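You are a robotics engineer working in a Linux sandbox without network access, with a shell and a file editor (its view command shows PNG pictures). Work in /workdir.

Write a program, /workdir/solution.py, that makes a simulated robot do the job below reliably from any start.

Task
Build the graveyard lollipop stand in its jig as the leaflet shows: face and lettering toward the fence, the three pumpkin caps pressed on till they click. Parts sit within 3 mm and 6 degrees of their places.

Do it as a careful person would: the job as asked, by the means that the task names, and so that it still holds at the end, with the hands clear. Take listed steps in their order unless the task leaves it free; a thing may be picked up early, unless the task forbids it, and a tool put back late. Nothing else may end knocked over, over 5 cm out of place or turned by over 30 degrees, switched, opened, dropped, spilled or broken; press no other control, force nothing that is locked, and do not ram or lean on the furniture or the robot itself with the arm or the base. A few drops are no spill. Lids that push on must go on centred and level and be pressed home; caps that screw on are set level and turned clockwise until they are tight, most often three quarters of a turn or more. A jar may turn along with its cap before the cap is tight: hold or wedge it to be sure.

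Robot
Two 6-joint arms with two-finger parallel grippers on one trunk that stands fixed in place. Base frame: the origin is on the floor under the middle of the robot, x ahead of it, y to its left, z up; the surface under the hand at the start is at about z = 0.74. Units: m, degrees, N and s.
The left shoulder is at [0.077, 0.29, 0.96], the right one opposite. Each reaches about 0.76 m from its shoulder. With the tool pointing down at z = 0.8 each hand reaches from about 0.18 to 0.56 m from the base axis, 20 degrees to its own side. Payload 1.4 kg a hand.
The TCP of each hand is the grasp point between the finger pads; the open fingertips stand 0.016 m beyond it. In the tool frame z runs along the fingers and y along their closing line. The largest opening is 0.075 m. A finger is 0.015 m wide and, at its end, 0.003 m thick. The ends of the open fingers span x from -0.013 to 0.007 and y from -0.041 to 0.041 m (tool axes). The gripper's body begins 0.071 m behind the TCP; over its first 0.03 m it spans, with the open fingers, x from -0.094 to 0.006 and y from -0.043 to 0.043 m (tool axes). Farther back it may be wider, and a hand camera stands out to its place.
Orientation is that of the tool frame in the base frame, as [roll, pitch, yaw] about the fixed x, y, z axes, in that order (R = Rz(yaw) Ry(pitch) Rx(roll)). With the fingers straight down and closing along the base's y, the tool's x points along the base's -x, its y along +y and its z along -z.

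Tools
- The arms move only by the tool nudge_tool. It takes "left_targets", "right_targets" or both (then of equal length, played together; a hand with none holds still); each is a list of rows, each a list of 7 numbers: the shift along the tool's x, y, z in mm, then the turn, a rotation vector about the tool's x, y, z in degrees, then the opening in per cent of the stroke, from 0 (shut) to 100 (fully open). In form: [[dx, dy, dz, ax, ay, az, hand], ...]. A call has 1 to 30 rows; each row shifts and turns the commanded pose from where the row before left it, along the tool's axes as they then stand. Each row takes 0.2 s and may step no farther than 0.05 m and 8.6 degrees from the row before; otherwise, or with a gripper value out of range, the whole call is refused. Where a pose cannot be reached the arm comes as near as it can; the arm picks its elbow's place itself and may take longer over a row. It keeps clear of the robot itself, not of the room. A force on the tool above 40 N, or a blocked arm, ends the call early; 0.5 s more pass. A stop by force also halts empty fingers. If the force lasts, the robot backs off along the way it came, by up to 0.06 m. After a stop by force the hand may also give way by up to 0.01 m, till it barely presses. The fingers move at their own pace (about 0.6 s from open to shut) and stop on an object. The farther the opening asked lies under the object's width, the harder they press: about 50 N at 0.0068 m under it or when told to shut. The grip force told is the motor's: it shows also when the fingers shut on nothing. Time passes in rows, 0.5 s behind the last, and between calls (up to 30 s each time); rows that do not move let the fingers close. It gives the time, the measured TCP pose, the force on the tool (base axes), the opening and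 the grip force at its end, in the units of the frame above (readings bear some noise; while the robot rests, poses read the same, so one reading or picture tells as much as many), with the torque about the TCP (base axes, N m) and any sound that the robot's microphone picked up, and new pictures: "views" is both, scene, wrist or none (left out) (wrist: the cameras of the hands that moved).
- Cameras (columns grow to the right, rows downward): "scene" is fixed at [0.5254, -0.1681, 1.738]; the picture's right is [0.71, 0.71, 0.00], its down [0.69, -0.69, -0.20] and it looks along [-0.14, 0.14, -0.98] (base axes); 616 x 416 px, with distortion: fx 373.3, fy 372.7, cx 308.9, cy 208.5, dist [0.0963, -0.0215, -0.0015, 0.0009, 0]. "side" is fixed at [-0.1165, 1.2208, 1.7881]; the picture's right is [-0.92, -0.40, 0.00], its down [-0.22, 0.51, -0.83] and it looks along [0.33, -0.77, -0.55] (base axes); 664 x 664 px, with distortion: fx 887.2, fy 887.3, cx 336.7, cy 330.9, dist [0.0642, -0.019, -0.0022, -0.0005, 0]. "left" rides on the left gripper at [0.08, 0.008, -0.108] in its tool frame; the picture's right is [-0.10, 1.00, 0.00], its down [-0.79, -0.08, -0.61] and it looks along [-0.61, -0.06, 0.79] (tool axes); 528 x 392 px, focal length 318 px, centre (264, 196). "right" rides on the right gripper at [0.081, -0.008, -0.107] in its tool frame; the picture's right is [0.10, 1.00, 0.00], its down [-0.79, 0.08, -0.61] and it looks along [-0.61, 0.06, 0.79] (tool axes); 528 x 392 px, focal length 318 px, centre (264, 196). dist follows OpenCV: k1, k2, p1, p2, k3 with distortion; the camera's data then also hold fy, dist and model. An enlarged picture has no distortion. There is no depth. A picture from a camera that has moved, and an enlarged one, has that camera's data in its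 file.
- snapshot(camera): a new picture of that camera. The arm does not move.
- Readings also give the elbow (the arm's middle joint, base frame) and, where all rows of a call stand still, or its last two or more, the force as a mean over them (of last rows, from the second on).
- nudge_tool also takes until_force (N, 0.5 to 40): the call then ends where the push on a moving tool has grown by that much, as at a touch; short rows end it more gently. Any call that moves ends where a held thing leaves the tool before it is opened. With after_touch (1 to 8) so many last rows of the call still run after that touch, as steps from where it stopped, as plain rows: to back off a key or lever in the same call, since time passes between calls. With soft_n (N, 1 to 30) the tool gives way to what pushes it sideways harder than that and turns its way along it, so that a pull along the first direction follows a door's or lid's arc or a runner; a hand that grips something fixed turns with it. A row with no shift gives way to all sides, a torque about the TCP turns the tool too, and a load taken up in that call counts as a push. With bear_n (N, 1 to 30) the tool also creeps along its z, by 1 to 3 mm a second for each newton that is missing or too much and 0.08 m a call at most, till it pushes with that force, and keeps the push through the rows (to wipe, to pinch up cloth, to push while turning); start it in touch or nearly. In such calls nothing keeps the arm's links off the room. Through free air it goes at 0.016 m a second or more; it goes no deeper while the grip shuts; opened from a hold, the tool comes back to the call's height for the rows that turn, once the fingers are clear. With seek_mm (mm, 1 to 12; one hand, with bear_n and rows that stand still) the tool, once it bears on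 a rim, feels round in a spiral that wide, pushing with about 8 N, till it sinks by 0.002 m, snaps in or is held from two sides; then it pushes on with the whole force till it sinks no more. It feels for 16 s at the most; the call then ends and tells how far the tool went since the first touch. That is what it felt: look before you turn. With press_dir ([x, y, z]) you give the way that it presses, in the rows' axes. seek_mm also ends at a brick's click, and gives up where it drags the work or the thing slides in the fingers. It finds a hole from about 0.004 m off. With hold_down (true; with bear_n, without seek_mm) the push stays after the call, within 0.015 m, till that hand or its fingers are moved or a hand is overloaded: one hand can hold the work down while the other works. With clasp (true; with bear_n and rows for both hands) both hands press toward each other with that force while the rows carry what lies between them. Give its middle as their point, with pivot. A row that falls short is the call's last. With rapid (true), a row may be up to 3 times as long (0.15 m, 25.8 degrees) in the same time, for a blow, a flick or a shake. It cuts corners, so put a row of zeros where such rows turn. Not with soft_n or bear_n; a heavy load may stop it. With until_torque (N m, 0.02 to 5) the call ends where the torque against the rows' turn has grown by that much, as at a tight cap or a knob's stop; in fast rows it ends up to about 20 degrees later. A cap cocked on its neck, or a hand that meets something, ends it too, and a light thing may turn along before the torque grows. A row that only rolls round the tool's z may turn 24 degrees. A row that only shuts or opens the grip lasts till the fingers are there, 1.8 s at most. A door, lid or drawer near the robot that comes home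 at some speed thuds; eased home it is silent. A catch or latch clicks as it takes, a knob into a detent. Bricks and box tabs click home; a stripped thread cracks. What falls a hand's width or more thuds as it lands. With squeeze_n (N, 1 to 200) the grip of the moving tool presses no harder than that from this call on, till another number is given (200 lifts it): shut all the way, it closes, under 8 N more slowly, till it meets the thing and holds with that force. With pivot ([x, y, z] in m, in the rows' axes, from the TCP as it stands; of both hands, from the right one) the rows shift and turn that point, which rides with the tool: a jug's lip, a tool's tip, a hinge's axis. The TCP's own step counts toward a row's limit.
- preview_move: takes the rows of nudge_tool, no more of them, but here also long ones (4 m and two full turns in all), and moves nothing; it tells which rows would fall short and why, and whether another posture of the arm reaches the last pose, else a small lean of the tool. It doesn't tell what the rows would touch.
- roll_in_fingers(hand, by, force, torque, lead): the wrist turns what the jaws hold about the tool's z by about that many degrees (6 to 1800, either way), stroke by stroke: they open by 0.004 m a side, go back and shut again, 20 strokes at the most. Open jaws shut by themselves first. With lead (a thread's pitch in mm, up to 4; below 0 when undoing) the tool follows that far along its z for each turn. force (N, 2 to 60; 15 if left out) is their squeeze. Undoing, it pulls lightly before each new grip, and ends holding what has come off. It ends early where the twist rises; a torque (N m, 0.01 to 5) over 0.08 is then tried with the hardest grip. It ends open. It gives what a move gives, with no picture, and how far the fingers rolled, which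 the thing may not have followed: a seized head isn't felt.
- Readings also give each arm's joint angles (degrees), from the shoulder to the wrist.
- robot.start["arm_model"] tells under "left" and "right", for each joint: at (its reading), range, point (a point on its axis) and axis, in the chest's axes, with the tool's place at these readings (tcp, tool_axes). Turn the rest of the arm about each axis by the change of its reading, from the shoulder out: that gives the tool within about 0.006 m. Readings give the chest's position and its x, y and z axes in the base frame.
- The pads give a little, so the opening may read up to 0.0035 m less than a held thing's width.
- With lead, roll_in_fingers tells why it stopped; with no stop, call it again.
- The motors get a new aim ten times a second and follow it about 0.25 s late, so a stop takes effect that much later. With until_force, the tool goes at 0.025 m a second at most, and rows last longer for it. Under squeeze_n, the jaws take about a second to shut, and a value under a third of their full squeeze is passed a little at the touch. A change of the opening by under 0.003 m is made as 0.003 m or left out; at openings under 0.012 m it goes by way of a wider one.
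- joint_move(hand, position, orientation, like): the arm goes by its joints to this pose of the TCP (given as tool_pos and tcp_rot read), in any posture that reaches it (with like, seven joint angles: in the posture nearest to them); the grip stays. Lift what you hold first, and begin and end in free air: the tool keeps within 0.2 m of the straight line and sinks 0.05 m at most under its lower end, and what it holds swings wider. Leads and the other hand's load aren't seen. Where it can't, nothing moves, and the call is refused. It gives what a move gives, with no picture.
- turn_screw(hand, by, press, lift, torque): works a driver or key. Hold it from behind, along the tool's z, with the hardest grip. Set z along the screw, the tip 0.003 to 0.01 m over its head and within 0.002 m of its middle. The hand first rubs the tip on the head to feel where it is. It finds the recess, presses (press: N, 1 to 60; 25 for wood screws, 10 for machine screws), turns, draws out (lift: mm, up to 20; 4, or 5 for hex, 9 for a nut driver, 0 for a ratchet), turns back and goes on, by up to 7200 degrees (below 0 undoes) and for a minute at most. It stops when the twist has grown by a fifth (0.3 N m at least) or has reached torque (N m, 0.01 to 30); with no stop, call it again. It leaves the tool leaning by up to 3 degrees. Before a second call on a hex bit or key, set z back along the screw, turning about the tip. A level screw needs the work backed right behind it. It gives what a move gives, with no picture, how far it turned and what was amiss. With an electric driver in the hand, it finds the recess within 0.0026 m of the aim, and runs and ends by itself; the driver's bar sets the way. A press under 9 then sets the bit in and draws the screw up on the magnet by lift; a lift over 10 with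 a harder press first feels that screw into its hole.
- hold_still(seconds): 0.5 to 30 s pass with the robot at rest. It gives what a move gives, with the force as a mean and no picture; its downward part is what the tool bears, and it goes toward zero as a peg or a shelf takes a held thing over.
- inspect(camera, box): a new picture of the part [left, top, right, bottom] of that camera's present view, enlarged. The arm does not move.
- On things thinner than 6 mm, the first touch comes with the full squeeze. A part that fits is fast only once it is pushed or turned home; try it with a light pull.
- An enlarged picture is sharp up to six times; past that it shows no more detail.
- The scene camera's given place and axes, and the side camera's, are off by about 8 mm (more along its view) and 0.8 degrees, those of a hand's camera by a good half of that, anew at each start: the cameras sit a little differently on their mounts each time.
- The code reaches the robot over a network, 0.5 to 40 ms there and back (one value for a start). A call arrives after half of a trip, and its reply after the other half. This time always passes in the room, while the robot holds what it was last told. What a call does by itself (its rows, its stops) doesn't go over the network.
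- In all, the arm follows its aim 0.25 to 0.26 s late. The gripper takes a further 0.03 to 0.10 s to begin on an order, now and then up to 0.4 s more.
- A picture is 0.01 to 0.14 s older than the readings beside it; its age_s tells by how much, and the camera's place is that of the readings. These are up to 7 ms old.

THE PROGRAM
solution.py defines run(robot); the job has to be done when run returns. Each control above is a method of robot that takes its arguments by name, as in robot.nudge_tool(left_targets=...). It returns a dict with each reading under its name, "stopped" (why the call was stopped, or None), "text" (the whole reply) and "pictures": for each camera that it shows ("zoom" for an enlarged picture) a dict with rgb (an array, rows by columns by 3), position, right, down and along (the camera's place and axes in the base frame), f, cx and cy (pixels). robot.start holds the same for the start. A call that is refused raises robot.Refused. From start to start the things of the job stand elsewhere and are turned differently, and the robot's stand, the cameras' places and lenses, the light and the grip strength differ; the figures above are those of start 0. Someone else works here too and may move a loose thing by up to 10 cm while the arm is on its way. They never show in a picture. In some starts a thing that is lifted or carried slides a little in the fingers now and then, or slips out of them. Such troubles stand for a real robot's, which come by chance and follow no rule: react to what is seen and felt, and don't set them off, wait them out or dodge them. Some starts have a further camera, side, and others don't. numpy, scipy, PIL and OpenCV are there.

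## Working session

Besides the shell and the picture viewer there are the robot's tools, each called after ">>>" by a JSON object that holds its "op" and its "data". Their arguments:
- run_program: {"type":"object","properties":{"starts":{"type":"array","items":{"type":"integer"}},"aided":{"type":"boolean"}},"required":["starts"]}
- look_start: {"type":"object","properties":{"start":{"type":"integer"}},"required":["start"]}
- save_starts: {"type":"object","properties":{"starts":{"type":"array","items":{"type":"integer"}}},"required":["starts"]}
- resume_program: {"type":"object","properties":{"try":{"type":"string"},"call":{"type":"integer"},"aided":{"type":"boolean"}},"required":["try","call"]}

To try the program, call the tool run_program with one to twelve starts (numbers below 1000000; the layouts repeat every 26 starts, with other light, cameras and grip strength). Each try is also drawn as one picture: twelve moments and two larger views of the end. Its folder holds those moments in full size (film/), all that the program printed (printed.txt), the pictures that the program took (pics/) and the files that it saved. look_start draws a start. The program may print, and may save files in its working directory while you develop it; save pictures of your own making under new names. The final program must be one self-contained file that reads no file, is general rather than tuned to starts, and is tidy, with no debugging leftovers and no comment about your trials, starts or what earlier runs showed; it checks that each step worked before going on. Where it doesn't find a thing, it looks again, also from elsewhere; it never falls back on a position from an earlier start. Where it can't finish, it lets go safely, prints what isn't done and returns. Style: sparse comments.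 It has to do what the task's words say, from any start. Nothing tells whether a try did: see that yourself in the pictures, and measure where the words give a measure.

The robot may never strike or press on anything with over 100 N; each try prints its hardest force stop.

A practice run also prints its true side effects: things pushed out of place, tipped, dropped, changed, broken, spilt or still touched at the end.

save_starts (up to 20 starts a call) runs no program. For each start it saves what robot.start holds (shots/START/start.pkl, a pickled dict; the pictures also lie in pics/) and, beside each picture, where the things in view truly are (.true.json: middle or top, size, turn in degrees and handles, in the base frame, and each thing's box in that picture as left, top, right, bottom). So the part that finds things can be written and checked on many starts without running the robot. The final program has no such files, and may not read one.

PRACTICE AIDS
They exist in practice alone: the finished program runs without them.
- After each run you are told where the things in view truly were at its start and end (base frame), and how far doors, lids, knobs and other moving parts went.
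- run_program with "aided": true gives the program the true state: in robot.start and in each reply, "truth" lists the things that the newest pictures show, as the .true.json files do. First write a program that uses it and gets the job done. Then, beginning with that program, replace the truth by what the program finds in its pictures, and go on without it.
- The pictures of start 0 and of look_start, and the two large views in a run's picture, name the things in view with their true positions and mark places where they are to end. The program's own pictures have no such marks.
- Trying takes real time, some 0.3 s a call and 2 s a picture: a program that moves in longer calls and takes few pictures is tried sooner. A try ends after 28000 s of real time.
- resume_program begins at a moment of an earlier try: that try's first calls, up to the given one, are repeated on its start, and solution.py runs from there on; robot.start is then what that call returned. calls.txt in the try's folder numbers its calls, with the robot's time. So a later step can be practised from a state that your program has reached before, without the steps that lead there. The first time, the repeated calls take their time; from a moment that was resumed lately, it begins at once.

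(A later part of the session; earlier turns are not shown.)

```bash
cd /workdir && cat src/70_plan.py
```

```text
# ------------------------------------------------------------------- grips

APPROACH, LIFT, HOVER = 0.045, 0.022, 0.004
PICK_PLAY, RELEASE_PLAY = 0.014, 0.008
HANDS_APART = 0.003
# From roomy to tight: how much wider than the part the fingers come, and the least gap to other things.
FITS = (PICK_PLAY, 2.5 * MM), (0.009, 0.5 * MM), (0.006, -1.5 * MM), (0.006, -3.5 * MM)
ROUND = np.arange(0, 360, 15)


def flat(edges, faces, spare):
    """Pinches on a flat part.

    They go across its edges (z, width, cost), onto its faces (y, z, cost) or, for want of better,
    across its edges elsewhere (y, z, direction, width).
    """
    return ([((0, 0, z), rz(90), width, cost) for z, width, cost in edges]
            + [((0, side * y, z), rz(0), 9, cost) for y, z, cost in faces for side in {1, 1 - 2 * bool(y)}]
            + [((0, side * y, z), rx(side * direction) @ rz(90), width, 1.4)
               for y, z, direction, width in spare for side in {1, 1 - 2 * bool(y)}])


ON_TAB = 0, -9.5, 0, 24
ON_BRANCHES = (35, 77, -28, 7), (24.5, 61.5, -60, 9.5), (25, 114, -14, 6.5)

# Per kind: pinches (middle, frame whose x is the closing line, width, cost) and the turns that leave it the same.
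PINCHES = {
    'pegged': (flat([(120, 58, 0.8), (121, 22, 0.6), (28, 27, 0.2)], [(24, 108, 0.6), (33, 72, 0.6), (0, 35, 0)],
                    [ON_TAB, *ON_BRANCHES]), (0, 180)),
    'forked': (flat([(120, 58, 0.8), (120, 18, 0.6), (73, 25, 0.6)],
                    [(24, 108, 0.3), (33, 72, 0.3), (0, 125, 0.3), (9, 25, 0.3)],
                    [(0, 20, 0, 27), (0, 38, 0, 26.5), *ON_BRANCHES]), (0, 180)),
    'ghost': (flat([(67, 36, 0.2), (71, 36, 0.3), (15, 43, 0.3)], [(0, 75, 0.1), (11, 15, 0.1)],
                   [ON_TAB, (8, 61.5, -45, 58.5)])
              + [((0, 0, 71), rx(-skew) @ rz(90 - skew), 37, 0.3 + skew / 40) for skew in (4, 8, 12)], (0,)),
    'round': (flat([(24, 44, 0), (33, 44, 0.2)], [(0, 48, 0.1), (12, 25, 0.1)],
                   [ON_TAB, (0, 8, 0, 44), (5.5, 28.5, -60, 66)]), (0,)),
    'pointed': (flat([(25, 44, 0), (35, 44, 0.2)], [(0, 52, 0.1), (12, 25, 0.1)],
                     [ON_TAB, (0, 8, 0, 44), (0, 21.5, -44, 62.3), (0, 21.5, 44, 62.3)]), (0,)),
    'cross': (flat([(64, 16, 0.3), (49, 44, 0.1), (26, 16, 0)], [(0, 62, 0.1), (14, 49, 0.1)],
                   [ON_TAB, (0, 4, 0, 36), (18, 49, 90, 14), (2, 28, -54, 68.5)]), (0,)),
    'post': ([((0, 0, z), rz(0), width, cost)
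              for z, width, cost in ((12, 15, 0), (17, 15, 0.1), (33, 8, 0.5), (-8, 9.6, 0.7))], ROUND),
    'rail': ([((0, y, 4.5), axes, width, abs(y) / 80 + cost) for y in (0, 25, 50, 75, 95, 115)
              for axes, width, cost in ((rz(0), 20, 0), (ry(90), 9, 0.4))], (0, 180)),
    'cap': ([((0, 0, 9), rz(0), 24, 0), ((0, 0, 12), rz(0), 24, 0.2)], ROUND),
}
for colour in STICK_HOLES:
    PINCHES[colour] = ([((0, 0, 90), ry(lean), 26, 0.3 + lean / 100) for lean in (0, 25, 50)]
                       + [((0, 0, z), rz(0), 4, 0.9 - z / 100) for z in (15, 30, 45, 57)], ROUND)

# Round parts may also be pinched askew: stretch of the axis, width, cost, and whether the part then swings into line.
STRETCHES = {'post': [(5, 21, 15, 0, True), (33, 35, 8, 4, True)], 'cap': [(8, 11, 24, 0, True)],
             **{colour: [(6, 66, 4, 0, True), (89.5, 89.5, 26, 0, False)] for colour in STICK_HOLES}}


class Grip:
    """A hand's hold on a part: the tool's pose in the part's frame, and how much wider the fingers come."""

    def __init__(self, arm, pose, width, play=PICK_PLAY, settled=None):
        self.arm, self.pose, self.width, self.play = arm, pose, width, play
        self.settled = pose if settled is None else settled


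@functools.lru_cache(None)
def pinches_for(kind):
    """Tool poses in the part's frame (by pinch and turn), widths and costs."""
    pinches, turns = PINCHES[kind]
    flip, about, depth = grid((0, 180) if len(turns) < 3 else (0,), np.arange(0, 360, 10), (2.0, 7.0, 11.0, 13.0))
    poses = np.concatenate([frame(None, np.array(middle) * MM) @ axes @ rx(about) @ rz(flip - 90) @ shift(z=-depth * MM)
                            for middle, axes, _, _ in pinches])
    widths = np.repeat([pinch[2] * MM for pinch in pinches], len(depth))
    costs = np.concatenate([pinch[3] + 0.008 * (depth - 2) ** 2 + 0.6 * (depth > 12) for pinch in pinches])
    part = [Thing(kind, np.eye(4))]
    good = gap_to_things(hand_at(poses, widths), HAND[:, 3], part) > -0.8 * MM
    for back in (0, 0.012, 0.025, APPROACH):
        good &= gap_to_things(hand_at(poses @ shift(z=-back), widths + RELEASE_PLAY), HAND[:, 3], part) > 2.5 * MM
    return rz(turns) @ poses[good, None], widths[good], costs[good]


def closing_bearing(tools):
    return np.arctan2(tools[..., 1, 1], tools[..., 0, 1]) / DEG


def crowding(gap, least):
    return np.where(gap > least, 2.0 * np.exp(-np.abs(gap - least) / (4 * MM)), np.inf)


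def reach_costs(arm, tools, widths, things, rise, play, least=2.5 * MM):
    """Cost of each tool pose, with the way in along the fingers and the way up."""
    size = tools.shape[:-2]
    tools, widths = tools.reshape(-1, 4, 4), np.broadcast_to(widths, size).ravel()
    alive = np.arange(len(tools))
    strain, gap = np.zeros(len(tools)), np.full(len(tools), FAR)
    stations = [(0, 0, play), (0, APPROACH, play), (0, 0.015, play), (0, 0.03, play)]
    stations += [(h, 0, 0) for h in np.linspace(rise, 0, int(rise / 0.02) + 1, endpoint=False)]
    postures = []
    for up, back, _ in stations:
        q = np.full((len(tools), 6), np.nan)
        q[alive] = arm.inverse(shift(z=up) @ tools[alive] @ shift(z=-back))
        strain[alive] = np.maximum(strain[alive], arm.strain(q[alive]))
        alive = alive[np.isfinite(strain[alive])]
        postures.append(q)
    for q, (_, _, extra) in zip(postures, stations):
        X = arm_at(arm, q[alive], np.minimum(widths[alive] + extra, WIDE))
        gap[alive] = np.minimum(gap[alive], gap_to_room(X, RADII, things))
        alive = alive[gap[alive] > least]
    return (strain + crowding(gap, least)).reshape(size)


def pick_costs(arm, kind, pose, things, lift=LIFT, among=slice(None), fit=FITS[0]):
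    """Cost, by pinch and turn, of taking a part that lies at the pose."""
    poses, widths, costs = (values[among] for values in pinches_for(kind))
    return reach_costs(arm, pose @ poses, widths[:, None], things, lift, *fit) + costs[:, None]


def held_costs(arm, poses, things, rise):
    """Cost of putting the held part at each of the poses."""
    return reach_costs(arm, poses @ inv(arm.grip), arm.span, things, rise, RELEASE_PLAY, -1.5 * MM)


def shunned(arm, poses, spurned):
    """Cost of grips that come from the same side as ones that have failed."""
    return sum(1.5 * (failed.arm is arm) * (angle(poses[..., :3, 2], failed.pose[:3, 2]) < 15) for failed in spurned)


def easiest_grip(rig, part, things, spurned=(), fit=FITS[0]):
    """The cost and grip of the easiest way to take a part, whatever is to come after."""
    poses, widths, _ = pinches_for(part.kind)
    costs = np.array([pick_costs(arm, part.kind, part.pose, things, fit=fit) + shunned(arm, poses, spurned)
                      for arm in rig.arms])
    hand, k, turn = np.unravel_index(costs.argmin(), costs.shape)
    return costs.min(), Grip(rig.arms[hand], poses[k, turn], widths[k], fit[0])


def stretched_grip(rig, part):
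    """The cost and grip (or None) of the best pinch, however skew or tight, on a round part that is hard to get at."""
    things, axis, least, best = rig.loose(part), part.pose[:3, 2], 18.0, None
    for arm, (first, last, width, risk, swings) in itertools.product(rig.arms, STRETCHES.get(part.kind, ())):
        toward = part.pose[:3, 3] - mount(arm.hand)
        bearing = np.arctan2(toward[1], toward[0]) / DEG
        # Yaw, tilt and roll; then, in mm, the spot on the axis, where it lies between the pads, and the play.
        low = np.array([bearing - 60, 0, -130, first, -2, -3, 4, 6])
        high = np.array([bearing + 60, 80, 130, last, 3.5, 3, 13.5, 30])
        x = RNG.uniform(low, high, (20000, 8))
        for spread in (0.08, 0.06, 0.04, 0.03, 0.02, 0.015, 0.01, 0.01, 0.005, 0):
            tools = tool_pose(*x[:, :3].T)
            tools[:, :3, 3] = apply(part.pose, x[:, 3:4] * MM * UP)
            tools = tools @ shift(*-x[:, 4:7].T * MM)
            closing = tools[:, :3, 1]
            skew = np.abs(90 - angle(closing, axis))
            # The fingers shove the part along the bench, and so toward the edge of their pads, before they hold it.
            shove = closing * (1, 1, 0) if axis[2] > 0.7 else np.cross(axis, [UP])
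            shove = np.einsum('nij,ni->nj', tools[:, :3, :3], shove)
            drift = 2 * np.abs(shove / np.maximum(np.abs(shove[:, 1:2]), 0.1))
            q = arm.inverse(np.array([tools, tools @ shift(z=-0.012), tools @ shift(z=-0.035), shift(z=LIFT) @ tools]))
            cost = (arm.strain(q).max(0) + swings * (skew / 25) ** 2
                    + np.exp((x[:, 6] + drift[:, 2] - 13) / 2) + np.exp((x[:, 4] + drift[:, 0] - 4) / 1.5))
            keep = np.flatnonzero(cost < 9)[:1500]
            if not len(keep):
                break
            X = arm_at(arm, q[:, keep], (width + x[keep, 7]) * MM)
            room = np.min([gap_to_things(each, RADII, things) for each in X], 0)
            room = np.minimum(room, (X[..., 2] - RADII).min((0, 2)) - TABLE_Z + 3.5 * MM)
            own = np.min([gap_to_things(each, RADII, [part]) for each in X[:3]], 0)
            cost = risk + cost[keep] + 2 * np.exp(1.3 - room / (1.5 * MM)) + 2 * np.exp(1.7 - own / (1.8 * MM))
            order = keep[np.argsort(cost)[:25]]
            k = order[0]
            if cost.min() < least:
                R = frame((inv(tools[k]) @ part.pose)[:3, :3])
                R = swing(R[:3, 2], R[:3, 2] * (1, 1 - swings, 1)) @ R
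                held = shift(x[k, 4] * MM, 0, x[k, 6] * MM) @ R @ shift(z=-x[k, 3] * MM)
                least, best = cost.min(), Grip(arm, inv(part.pose) @ tools[k], width * MM, x[k, 7] * MM, inv(held))
            x = np.repeat(x[order], 20, 0)
            x = np.clip(x + RNG.normal(0, spread, x.shape) * (high - low), low, high)
    print('      stretched', round(least, 1))  # dev
    return least if best else np.inf, best


def sweeping_way(rig, part):
    """Where shut fingers go beside a lollipop's ball, and the shift that sweeps it toward their arm's side; or None."""
    things, ball, least, best = rig.loose(part), apply(part.pose, anchor(part.kind)), np.inf, None
    yaw, tilt = grid(np.arange(-32, 21, 4), np.arange(20, 76, 2))
    for arm, length in itertools.product(rig.arms, (0.11, 0.08, 0.05)):
        side = -SIDE[arm.hand]
        way = shift(y=side * np.linspace(-0.006, length, 8))
        if gap_to_things(apply(way[1:], ball)[:, None], np.array([0.02]), [t for t in things if t.kind in PINCHES]).min() < 0:
            continue
        tools = frame(None, ball) @ tool_pose(side * yaw, tilt, side * 65) @ shift(-0.019, side * 0.003, -0.009)
        q = arm.inverse(np.concatenate([way, shift(0.002, 0, [0, LIFT]) @ way[0]])[:, None] @ tools)
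        cost = arm.strain(q).max(0) + (yaw / 20) ** 2 - 15 * length - 2 * side * part.pose[1, 2]
        keep = np.flatnonzero(np.isfinite(cost))
        room = np.min([gap_to_room(X, RADII, things) for X in arm_at(arm, q[:, keep], 0.0)], 0)
        cost[keep] += crowding(room, -2 * MM)
        if cost.min() < least:
            print('      sweep', arm.hand, length, cost.min().round(1), (room[cost[keep].argmin()] / MM).round(1), yaw[cost.argmin()], tilt[cost.argmin()])  # dev
            least, best = cost.min(), (Grip(arm, inv(part.pose) @ way[0] @ tools[cost.argmin()], 0.0), way[-1])
    return best


def hands_gap(old, new):
    """Gap between the hands as one takes over from the other."""
    back = shift(z=-np.array([0, 0.012, 0.025, APPROACH]))
    r = HAND[:, 3]
    coming = hand_at(new.pose @ back, min(new.width + new.play, WIDE))
    going = hand_at(old.pose @ back, old.width + RELEASE_PLAY)
    return min(gap_to_spheres(coming, r, hand_at(old.pose, old.width), r).min(),
               gap_to_spheres(going, r, hand_at(new.pose, new.width), r).min())


class Planner:
    """Chooses how a part gets from where it is to a step's place: by one hand, or passed between them."""

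    PASSING = 2.0

    def __init__(self, rig, part, step):
        self.rig, self.part = rig, part
        self.rise = step.rise + 2 * HOVER
        self.turns = rz(PINCHES[part.kind][1])
        self.target = step.goal(rig.base.pose)
        self.poses, self.widths, self.costs = pinches_for(part.kind)
        self.things = rig.loose(part)
        tools = self.target @ self.poses
        self.placing = {arm: (reach_costs(arm, tools, self.widths[:, None], self.things, self.rise, RELEASE_PLAY)
                              + self.drawback(arm, tools)).min(1) + 2 * self.costs for arm in rig.arms}
        self.easy = {arm: self.easy_poses(arm) for arm in rig.arms}

    def drawback(self, arm, tools):
        """Cost of placing the part with these tool poses, beyond that of reaching them.

        A stretched arm aims badly, a leaning hand gives way as it presses a cap on, and from skew fingers a
        lollipop tips into a corner of its hole.
        """
        bend = np.nan_to_num(arm.about_read(arm.inverse(tools))[..., 2]) - STRAIGHT
        cost = 3 * np.exp(-((bend - 7) / 9) ** 2)
        if self.part.kind in STICK_HOLES:
            return cost + 1.2 * np.abs(np.sin(2 * closing_bearing(inv(self.target) @ tools) * DEG)) - 0.5
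        return cost + (self.part.kind == 'cap') * (angle(tools[..., :3, 2], -UP) / 28) ** 2

    def direct(self, arm):
        """Cost of placing the part as it is held, and the part's best turn for it."""
        turns = self.turns @ rz(-closing_bearing(inv(arm.grip))) if self.part.kind in STICK_HOLES else self.turns
        poses = self.target @ turns
        costs = held_costs(arm, poses, self.things, self.rise) + self.drawback(arm, poses @ inv(arm.grip))
        return costs.min(), turns[costs.argmin()]

    def easy_poses(self, arm, count=6000):
        """Easy tool poses between the arms."""
        yaw, tilt, roll = RNG.uniform((-20, -10, -180), (130, 110, 180), (count, 3)).T
        tools = tool_pose(SIDE[arm.hand] * yaw, tilt, roll)
        tools[:, :3, 3] = RNG.uniform((0.28, -0.12, 0.88), (0.5, 0.12, 1.02), (count, 3))
        return tools[arm.strain(arm.inverse(tools)) < 0.3]

    def meeting(self, old, new):
        """Cost of passing the part from one grip to another, and the giver's tool pose for it."""
        gap = hands_gap(old, new)
        if gap < HANDS_APART:
            return np.inf, None
        giver, taker = old.arm, new.arm
        gives = self.easy[giver]
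        takes = gives @ inv(old.pose) @ new.pose
        cost = taker.strain(taker.inverse(takes)) + 3 * (gives[:, 2, 3] - 0.88)
        for k in np.argsort(cost)[:8]:
            if cost[k] > 1.5:
                break
            back = shift(z=-np.array([0, APPROACH]))
            qg, qt = giver.inverse(gives[k] @ back), taker.inverse(takes[k] @ back)
            strain = giver.strain(qg).max() + taker.strain(qt).max()
            if strain < 1.5:
                G, T = arm_at(giver, qg, old.width), arm_at(taker, qt, WIDE)
                skin = apply(gives[k] @ inv(old.pose), SKINS[self.part.kind])[None]
                limbs = slice(len(HAND), None)
                room = min(gap_to_room(np.vstack([G, T]), RADII, self.things).min(),
                           gap_to_room(skin, np.zeros(skin.shape[1]), self.things)[0],
                           gap_to_spheres(G[:, limbs], RADII[limbs], T[0], RADII).min(),
                           gap_to_spheres(T[:, limbs], RADII[limbs], G[0], RADII).min())
                if room > 0.02:
                    return self.PASSING + strain + 1.5 * np.exp(-(gap - HANDS_APART) / (6 * MM)), gives[k]
        return np.inf, None

    def passes(self, old, costs, bound, most=3, patience=150):
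        """The best ways to pass the part into a grip of the other hand: (cost, grip, giver's pose)."""
        facing = self.poses[..., :3, 2] @ old.pose[:3, 2]
        spacing = norm(self.poses[..., :3, 3] - old.pose[:3, 3], axis=-1)
        guess = costs[:, None] + 0.7 * (facing + 0.4) ** 2 + np.exp(-spacing / 0.03) + RNG.uniform(0, 0.5, facing.shape)
        found = []
        for flat_index in np.argsort(guess, axis=None)[:patience]:
            k, turn = np.unravel_index(flat_index, guess.shape)
            if not costs[k] + self.PASSING < bound:
                continue
            new = Grip(self.rig.other(old.arm), self.poses[k, turn], self.widths[k])
            cost, pose = self.meeting(old, new)
            if np.isfinite(cost):
                found.append((cost + costs[k], new, pose))
                if len(found) == most:
                    break
        return sorted(found, key=lambda way: way[0])

    def onward(self, grip, bound=np.inf, twice=True):
        """The cheapest pass on the way from a grip to the place, or None."""
        ways = self.passes(grip, self.placing[self.rig.other(grip.arm)], bound)
        bound = min([bound] + [way[0] for way in ways])
        rest = self.placing[grip.arm].min() + self.PASSING
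        if twice and rest + self.PASSING < bound:
            for cost, middle, pose in self.passes(grip, self.costs, bound - rest, 6, 300):
                then = self.passes(middle, self.placing[grip.arm], bound - cost, 2, 80)
                if then:
                    ways.append((cost + then[0][0], middle, pose))
        return min(ways, key=lambda way: way[0], default=None)

    def pick(self, lift=LIFT, spurned=(), goal=None, fit=FITS[0]):
        """The cost and the first grip (or None) of the best way; with a goal, of one that gets there without a pass."""
        least, best, starts = np.inf, None, []
        for arm in self.rig.arms:
            costs = pick_costs(arm, self.part.kind, self.part.pose, self.things, lift, fit=fit)
            if goal is not None:
                costs = np.maximum(costs, pick_costs(arm, self.part.kind, goal, self.things, lift, fit=fit))
                costs += self.drawback(arm, goal @ self.poses)
            costs += shunned(arm, self.poses, spurned)
            for k in np.flatnonzero(np.isfinite(costs.min(1))):
                cost, grip = costs[k].min(), Grip(arm, self.poses[k, costs[k].argmin()], self.widths[k], fit[0])
                starts.append((cost, grip))
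                if cost + self.placing[arm][k] < least:
                    least, best = cost + self.placing[arm][k], grip
        starts.sort(key=lambda start: start[0])
        for twice in (False, True) if goal is None else ():
            tried = []
            for cost, grip in starts:
                if len(tried) > (3 if twice else 10) or cost + self.PASSING > least:
                    break
                if not any(old.arm is grip.arm and norm(twist(inv(old.pose) @ grip.pose) * (20, 20, 20, 1, 1, 1)) < 0.45
                           for old in tried):
                    tried.append(grip)
                    way = self.onward(grip, least - cost, twice)
                    if way and cost + way[0] < least:
                        least, best = cost + way[0], grip
        return least, best

    def free_spots(self, count=4):
        """Roomy spots on the bench before the base."""
        x, y = grid(np.arange(-0.29, -0.14, 0.015), np.arange(-0.2, 0.33, 0.015))
        X = apply(self.rig.base.pose, np.c_[x, y, 0 * x]) * (1, 1, 0) + TABLE_Z * UP
        X = X[X[:, 0] > 0.24]
        size = self.part.shape.radius
        cost = 2 * norm(X[:, :2] - (0.33, 0), axis=1)
        for margin in (0.0, 0.025, 0.05):
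            cost += 2 * (1 - gap_to_things(X[:, None], np.array([size + margin]), self.things) / FAR)
        spots = []
        for k in np.argsort(cost):
            if cost[k] < cost.min() + 2.5 and all(norm(X[k] - spot) > 0.05 for spot in spots):
                spots.append(X[k])
        return spots[:count]

    def ways_to_rest(self, arm, rests):
        """Cost, pose and height of release for the held part at the free spots, turned as in the rests."""
        options = []
        for spot, turn in itertools.product(self.free_spots(), rests):
            rest = rested(self.part.kind, turn)
            rest = shift(*-apply(rest, self.part.shape.middle)[:2]) @ rest
            yaws = np.arange(0, 360, 20) if turn is not UPRIGHT or len(self.turns) < 3 else np.zeros(1)
            for drop in (0.0,) if turn is UPRIGHT else (0.0, 0.012, 0.03):
                poses = (frame(None, spot + drop * UP) @ rz(yaws) @ rest)[:, None] @ self.turns
                costs = held_costs(arm, poses, self.things, LIFT) + 80 * drop + 2 * (turn is not rests[0])
                options += [(row.min(), each[row.argmin()], drop) for row, each in zip(costs, poses)
                            if np.isfinite(row.min())]
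        return options

    def resting_place(self, arm):
        """Where to let go of the held part so that it can be taken up well from there; or None."""
        kind = self.part.kind
        stable = [turn for turn in LOOKS[kind][2] if turn is not UPRIGHT or kind not in RACK_PLACES]
        as_held = tool_pose(0, *grid((0, 25), (0, 90, 180, 270))) @ frame(arm.grip[:3, :3])
        options = self.ways_to_rest(arm, stable)
        for lean in (70, 50, 25):
            options = options or self.ways_to_rest(arm, ry([lean, -lean, 180 - lean, lean - 180]))
        options = options or self.ways_to_rest(arm, as_held)
        least, best = np.inf, None
        for cost, pose, drop in sorted(options, key=lambda option: option[0])[:30]:
            then = 6.0
            for hand, placing in self.placing.items():
                among = np.argsort(placing)[:np.isfinite(placing).sum()]
                among = among[::len(among) // 70 + 1]
                picking = pick_costs(hand, kind, shift(z=-drop) @ pose, self.things, among=among).min(1)
                then = (picking + placing[among]).min(initial=then)
            if cost + then < least:
                least, best = cost + then, pose
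        return best
```

```bash
cd /workdir && cat src/90_run.py
```

```text
# --------------------------------------------------------------------- job

class Job(Hands):
    """Works through the leaflet, checking each step and taking it up again where it fails."""

    def __init__(self, rig, survey, steps):
        super().__init__(rig, survey)
        self.steps = steps
        self.spurned = []

    def holder(self):
        return next((arm for arm in self.rig.arms if arm.held), None)

    def unused(self):
        return [part for part in self.survey.parts if not any(step.done and step.part is part for step in self.steps)]

    def near_place(self, step):
        return bool(step.part) and not step.part.lost and self.offset(step)[0] < 0.008

    def stand_back(self):
        for arm in self.rig.arms:
            if not arm.held:
                self.rig.park(arm)
        return True

    def refresh(self):
        """Clears the view and checks where the loose parts are."""
        self.stand_back()
        fitted = [step.part for step in self.steps if self.near_place(step)]
        self.survey.update(self.survey.view(), [part for part in self.unused() if part not in fitted])

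    def seek(self, part):
        """Goes over the bench with the hand cameras for a part that the scene camera does not show."""
        rig, spots = self.rig, self.survey.spots((-0.29, 0.2), (-0.33, 0.5), 0.15)
        low = zone(rig.base.pose, (-330, 250), (-420, 540), (-30, 70))
        rig.things.append(low)
        for spot in sorted(spots, key=lambda spot: spot[0] if part.pose is None else norm(spot - part.pose[:3, 3])):
            arm = self.nearer_arm(spot)
            with contextlib.suppress(*MISHAPS):
                self.watch(arm, spot + box_points((-0.06, -0.06, 0), (0.06, 0.06, 0.02)), (0.26, 0.34), elevation=65)
                self.survey.find(part, rig.look(arm))
            if not part.lost:
                break
        rig.things.remove(low)
        if part.lost:
            self.survey.phantoms.clear()
            self.presume_in_place(part, np.inf)
            raise Trouble(f'the {part.kind} is nowhere to be seen')

    def presume_in_place(self, part, within):
        """Has the next look for a part that was lost near its place begin there."""
        for step in self.steps:
            if step.part is part and part.handled and self.offset(step)[0] < step.rise + within:
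                part.put(self.nearest_goal(step))

    def recover(self):
        """Frees the hands after a mishap; a part that is still held stays in its hand."""
        rig = self.rig
        rig.wait()
        for arm in rig.arms:
            with contextlib.suppress(Trouble):
                if arm.held:
                    self.check_hold(arm)
            with contextlib.suppress(Trouble):
                if arm.held and arm.held.kind == 'cap' and rig.clicked:
                    next(step for step in self.steps if step.part is arm.held).clicked = True
                    self.let_go(arm, arm.span + RELEASE_PLAY)
                elif not arm.held and not arm.opening:
                    self.let_go(arm, arm.width + RELEASE_PLAY)
                elif arm.stopped:
                    rig.line(arm, shift(z=0.025) @ arm.pose if arm.held else arm.pose @ shift(z=-0.03))
            arm.stopped = False
        rig.clicked = False
        for part in self.survey.parts:
            if part.slipped:
                part.slipped = False
                self.presume_in_place(part, 0.01)

    def attempt(self, tries, task, *arguments):
        """Repeats a task until it reports success; tells whether it did."""
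        self.spurned = []
        for _ in range(tries):
            try:
                if task(*arguments):
                    return True
            except MISHAPS as trouble:
                print(trouble)
                if not isinstance(trouble, Trouble): print('Traceback', _tb.format_exc()[-500:])  # dev
                self.recover()
        return False

    # Bringing parts within easy reach

    def wrest(self, part, views):
        """Takes a part by any grip that gets it off the bench; or sweeps it nearer, if it is a lollipop that is far."""
        for fit in FITS:
            cost, grip = easiest_grip(self.rig, part, self.rig.loose(part), self.spurned, fit)
            print('      rough', fit, round(cost, 1))  # dev
            if (cost > 2.4 or self.spurned) and fit is FITS[0]:
                risk, skew = stretched_grip(self.rig, part)
                far = part.kind in STICK_HOLES and self.distance(part) > 0.68 and risk > 3.2 + 2 * part.sweeps
                way = far and sweeping_way(self.rig, part)
                if way:
                    part.sweeps += 1
                    return self.sweep(part, *way, views)
                cost, grip = (risk, skew) if skew else (cost, grip)
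            if np.isfinite(cost):
                return self.try_grip(part, grip, views)
        raise Trouble(f'no way to take the {part.kind}')

    def try_grip(self, part, grip, views):
        self.spurned.append(grip)
        self.pick(part, grip, views)
        self.spurned = []

    def distance(self, part):
        """How far the part is from the nearer arm's mount."""
        return min(norm(apply(part.pose, anchor(part.kind)) - mount(hand)) for hand in SIDE)

    def shut_in(self, part):
        """Whether the parts that come before this one would leave no good way to take it."""
        base = self.rig.base.pose
        if part.lost or apply(inv(base) @ part.pose, part.shape.middle)[0] < 0:
            return False
        last = max(k for k, step in enumerate(self.steps) if step.kind == part.kind)
        built = [Thing(step.kind, base @ step.at) for step in self.steps[:last] if not step.done]
        return easiest_grip(self.rig, part, self.rig.loose(part) + built)[0] > 2.8

    def bring_forward(self, step):
        """Moves a part of the step's kind, if one would be shut in, to the front of the bench."""
        if not self.holder():
            self.refresh()
            parts = [part for part in self.unused() if part.kind == step.kind]
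            for part in parts:
                if part.lost and (part.handled or part.sweeps):
                    self.seek(part)
            part = next(filter(self.shut_in, parts), None)
            if not part:
                return True
            self.wrest(part, self.examine(part))
        arm = self.holder()
        if arm:
            planner = Planner(self.rig, arm.held, step)
            self.present(arm, planner)
            self.set_down(arm, planner)
        return False

    # Building

    def offset(self, step):
        """How far the part's middle is from its place, and by how many degrees it is turned."""
        part, place, turns = step.part, self.rig.base.pose @ step.at, PINCHES[step.kind][1]
        turned = (angle(part.pose[:3, 2], UP) if turns is ROUND
                  else norm(twist(inv(place @ rz(turns)) @ part.pose)[:, 3:], axis=1).min() / DEG)
        return norm(apply(part.pose, part.shape.middle) - apply(place, part.shape.middle)), turned

    def nearest_goal(self, step):
        goals = step.goal(self.rig.base.pose) @ rz(PINCHES[step.kind][1])
        return goals[norm(twist(inv(goals) @ step.part.pose)[:, 3:], axis=1).argmin()]

    def sits(self, step):
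        distance, turned = self.offset(step)
        self.trace('result', distance, step.part.pose, self.rig.base.pose @ step.at, self.rig.arms[0])  # dev
        if step.kind == 'cap':
            return distance < ((2.7 if step.reseats < 2 else 4.6) if step.clicked else 1.8 * (step.reseats > 2)) * MM
        if step.reseats > 3:
            return distance < 4.6 * MM and turned < 5.8
        if step.kind in STICK_HOLES:
            # A lollipop may rest against a face of its square hole; toward a corner it leans too far.
            lean = np.abs((inv(self.rig.base.pose) @ step.part.pose)[:2, 2]) / DEG
            return distance < 4.6 * MM and turned < 5.8 and lean.min() < 0.95
        return distance < 2.7 * MM and turned < 5.8

    def check(self, step):
        part = step.part
        return self.fit(part, self.seated(part), self.stereo(step, surround(part, 0.006))) and self.sits(step)

    def choose(self, step):
        """Gives the step the handiest part of its kind."""
        parts = [part for part in self.unused() if part.kind == step.kind]
        found = [part for part in parts if not part.lost]
        if len(found) > 1:
            found.sort(key=lambda part: Planner(self.rig, part, step).pick()[0])
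        step.part = (found or parts)[0]

    def may_relay(self, step):
        return step.kind not in RACK_PLACES and step.relays < 2

    def fetch(self, step, views):
        """Takes the step's part from the bench."""
        part, step.clicked = step.part, False
        planner = Planner(self.rig, part, step)
        cost, grip = planner.pick(spurned=self.spurned)
        if grip and not (cost > 6.5 and self.may_relay(step)):
            return self.try_grip(part, grip, views)
        self.wrest(part, views)
        if self.holder():
            self.present(self.holder(), planner)

    def reseat(self, step, views):
        """Grips a part that is nearly in its place and presses it down; if that did not help before, draws it out."""
        rig, part = self.rig, step.part
        if PINCHES[step.kind][1] is ROUND:
            part.put(part.pose @ rz(-heading(inv(rig.base.pose) @ part.pose)))
        goal = self.nearest_goal(step)
        draw = step.reseats % 2 == 1 and not step.clicked and norm((part.pose - goal)[:3, 3]) > 3.5 * MM
        step.reseats += 1
        lift = step.rise + 2 * HOVER if draw else 0.0
        planner = Planner(rig, part, step)
        costs, grips = zip(*(planner.pick(lift, self.spurned, goal, fit) for fit in FITS[:3]))
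        grip = grips[np.argmin(np.add(costs, (0, 1.3, 3)))]
        if not grip:
            raise Trouble(f'no way to get at the {part.kind}')
        self.spurned.append(grip)
        self.pick(part, grip, views, lift)
        if not draw:
            self.attend(grip.arm, step, goal)
            self.lower(grip.arm, step, goal, 1.5 * MM)
            self.release(grip.arm, step)

    def release(self, arm, step):
        if step.kind in STICK_HOLES:
            self.plumb(arm, step)
        self.let_go(arm, arm.span + RELEASE_PLAY, step.kind not in STICK_HOLES)
        self.rig.clicked = False

    def place(self, arm, step):
        """Puts the held part in, passing it between the hands as far as needed; or sets it down for a new grip."""
        for _ in range(8):
            planner = Planner(self.rig, step.part, step)
            cost, turn = planner.direct(arm)
            way = planner.onward(arm.hold(), cost)
            if (way[0] if way else cost) > (5.2 if self.may_relay(step) else 50):
                break
            if way:
                arm = self.hand_over(*way[1:])
            elif self.insert(arm, step, turn):
                self.release(arm, step)
                return True
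        step.relays += 1
        self.set_down(arm, planner)
        return False

    def build(self, step):
        """One go at a step; tells whether its part now sits in place."""
        if not self.holder():
            self.refresh()
            if not step.part:
                self.choose(step)
            if step.part.lost:
                self.seek(step.part)
            views = self.examine(step.part, self.near_place(step))
            if self.sits(step):
                return True
            distance, turned = self.offset(step)
            if distance < step.rise + HOVER and turned < 15:
                self.reseat(step, views)
                if not self.holder():
                    return self.check(step)
            else:
                self.fetch(step, views)
                if not self.holder():
                    return False
        if self.holder().held is not step.part:
            raise Trouble('a hand is not free')
        return self.place(self.holder(), step) and self.check(step)

    def review(self):
        """Looks over the finished parts that carry no others and notes which of them no longer sit in place."""
        done = [step for step in self.steps if step.done]
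        rig, steps = self.rig, [step for step in done if not any(step in later.on for later in done)]
        X = np.vstack([skin_of(step.part)[::3] for step in steps])
        views, rays = {}, []
        for arm in rig.arms:
            self.watch(arm, X, (0.27, 0.34), rays, [step.part for step in steps], 50)
            rays.append((arm.pose @ arm.lens)[:3, 3] - X.mean(0))
        for arm in rig.arms:
            views[arm] = self.base_views(arm, X)[0]
        for step in steps:
            part = step.part
            close = [rig.enlarge(arm.hand, view, surround(part, 0.008)) or view for arm, view in views.items()]
            step.doubted = not (self.fit(part, self.seated(part), close) and self.sits(step))
        return True

    def confirm(self, step):
        self.examine(step.part, True)
        return self.sits(step)

    def mend(self, rounds):
        """Looks the finished parts over and sets right those that have shifted, for so many rounds at most."""
        for _ in range(rounds):
            for step in self.steps:
                if step.kind in STICK_HOLES:
                    step.reseats = 0
            if any(step.done for step in self.steps) and not self.holder():
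                self.attempt(3, self.review)
            doubted = [step for step in self.steps if step.doubted]
            for step in doubted:
                step.reseats, step.doubted = min(step.reseats, 2), False
                step.done = self.attempt(1, self.confirm, step)
            shifted = [step for step in doubted if not step.done]
            for step in shifted:
                step.done = self.attempt(8, self.build, step)
                self.empty_hands()
            if not shifted:
                break

    def work(self):
        behind = [part for part in self.unused() if part.kind in STRETCHES and self.shut_in(part)]
        for kind in dict.fromkeys(part.kind for part in sorted(behind, key=self.distance)):
            self.attempt(12, self.bring_forward, [step for step in self.steps if step.kind == kind][-1])
            self.empty_hands()
        for step in [step for step in self.steps if not step.done]:
            self.begin(step)  # dev
            for again in range(3):
                if again or step.kind in ('ghost', 'rail'):
                    self.empty_hands()
                    self.mend(1)
                step.done = all(under.done for under in step.on) and self.attempt(7, self.build, step)
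                if step.done:
                    break
            else:
                if 'WHICH' in globals(): print('Not d: step', step.kind); self.empty_hands(); continue  # dev
                return
        self.mend(4)

    def empty_hands(self):
        """Puts down whatever is still held."""
        for _ in range(3):
            if self.holder():
                self.recover()
            arm = self.holder()
            if arm:
                step = next(step for step in self.steps if step.kind == arm.held.kind)
                with contextlib.suppress(*MISHAPS):
                    self.set_down(arm, Planner(self.rig, arm.held, step))


def prepare(robot, steps):
    """Finds the base, calibrates the arms against it and surveys the bench."""
    rig = Rig(robot)
    unseen = [zone(np.eye(4), (170, 1000), (-700, 700), (700, 890))]
    rig.things += unseen
    for posture in (PARKED, RAISED, PARKED):
        for arm in rig.arms:
            rig.move(arm, posture)
        picture = straightened(robot.snapshot(camera='scene')['pictures']['scene'])
        found = find_base(picture)
        if found:
            break
    else:
        raise Trouble('the base is not to be seen')
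    base, balance = found
    rig.things.remove(unseen[0])
    rig.first_base, rig.base = base, Thing('base', base)
    unseen = [zone(base, (130, 500), (-400, 700), (0, 400)), zone(base, (-500, 500), (-500, -400), (0, 900)),
              zone(base, (-330, 500), (-500, 700), (-30, 45)), zone(base, (-250, 150), (-500, -140), (-30, 130))]
    rig.things += [rig.base, *unseen]
    for arm in rig.arms:
        calibrate(rig, arm)
        rig.park(arm)
    rig.things = [thing for thing in rig.things if thing not in unseen] + surroundings(rig.base.pose)
    camera = rig.base.pose @ inv(base) @ camera_pose(picture)
    job = Job(rig, Survey(rig, [Thing(step.kind) for step in steps], camera, balance), steps)
    job.refresh()
    return job


def run(robot):
    steps = leaflet_steps()
    try:
        job = prepare(robot, steps)
        try:
            job.work()
        finally:
            job.empty_hands()
            job.attempt(3, job.stand_back)
    except MISHAPS as trouble:
        print(trouble)
    left = [step.kind for step in steps if not step.done]
    print('Not done: ' + ', '.join(left) if left else 'The stand is built.')
```

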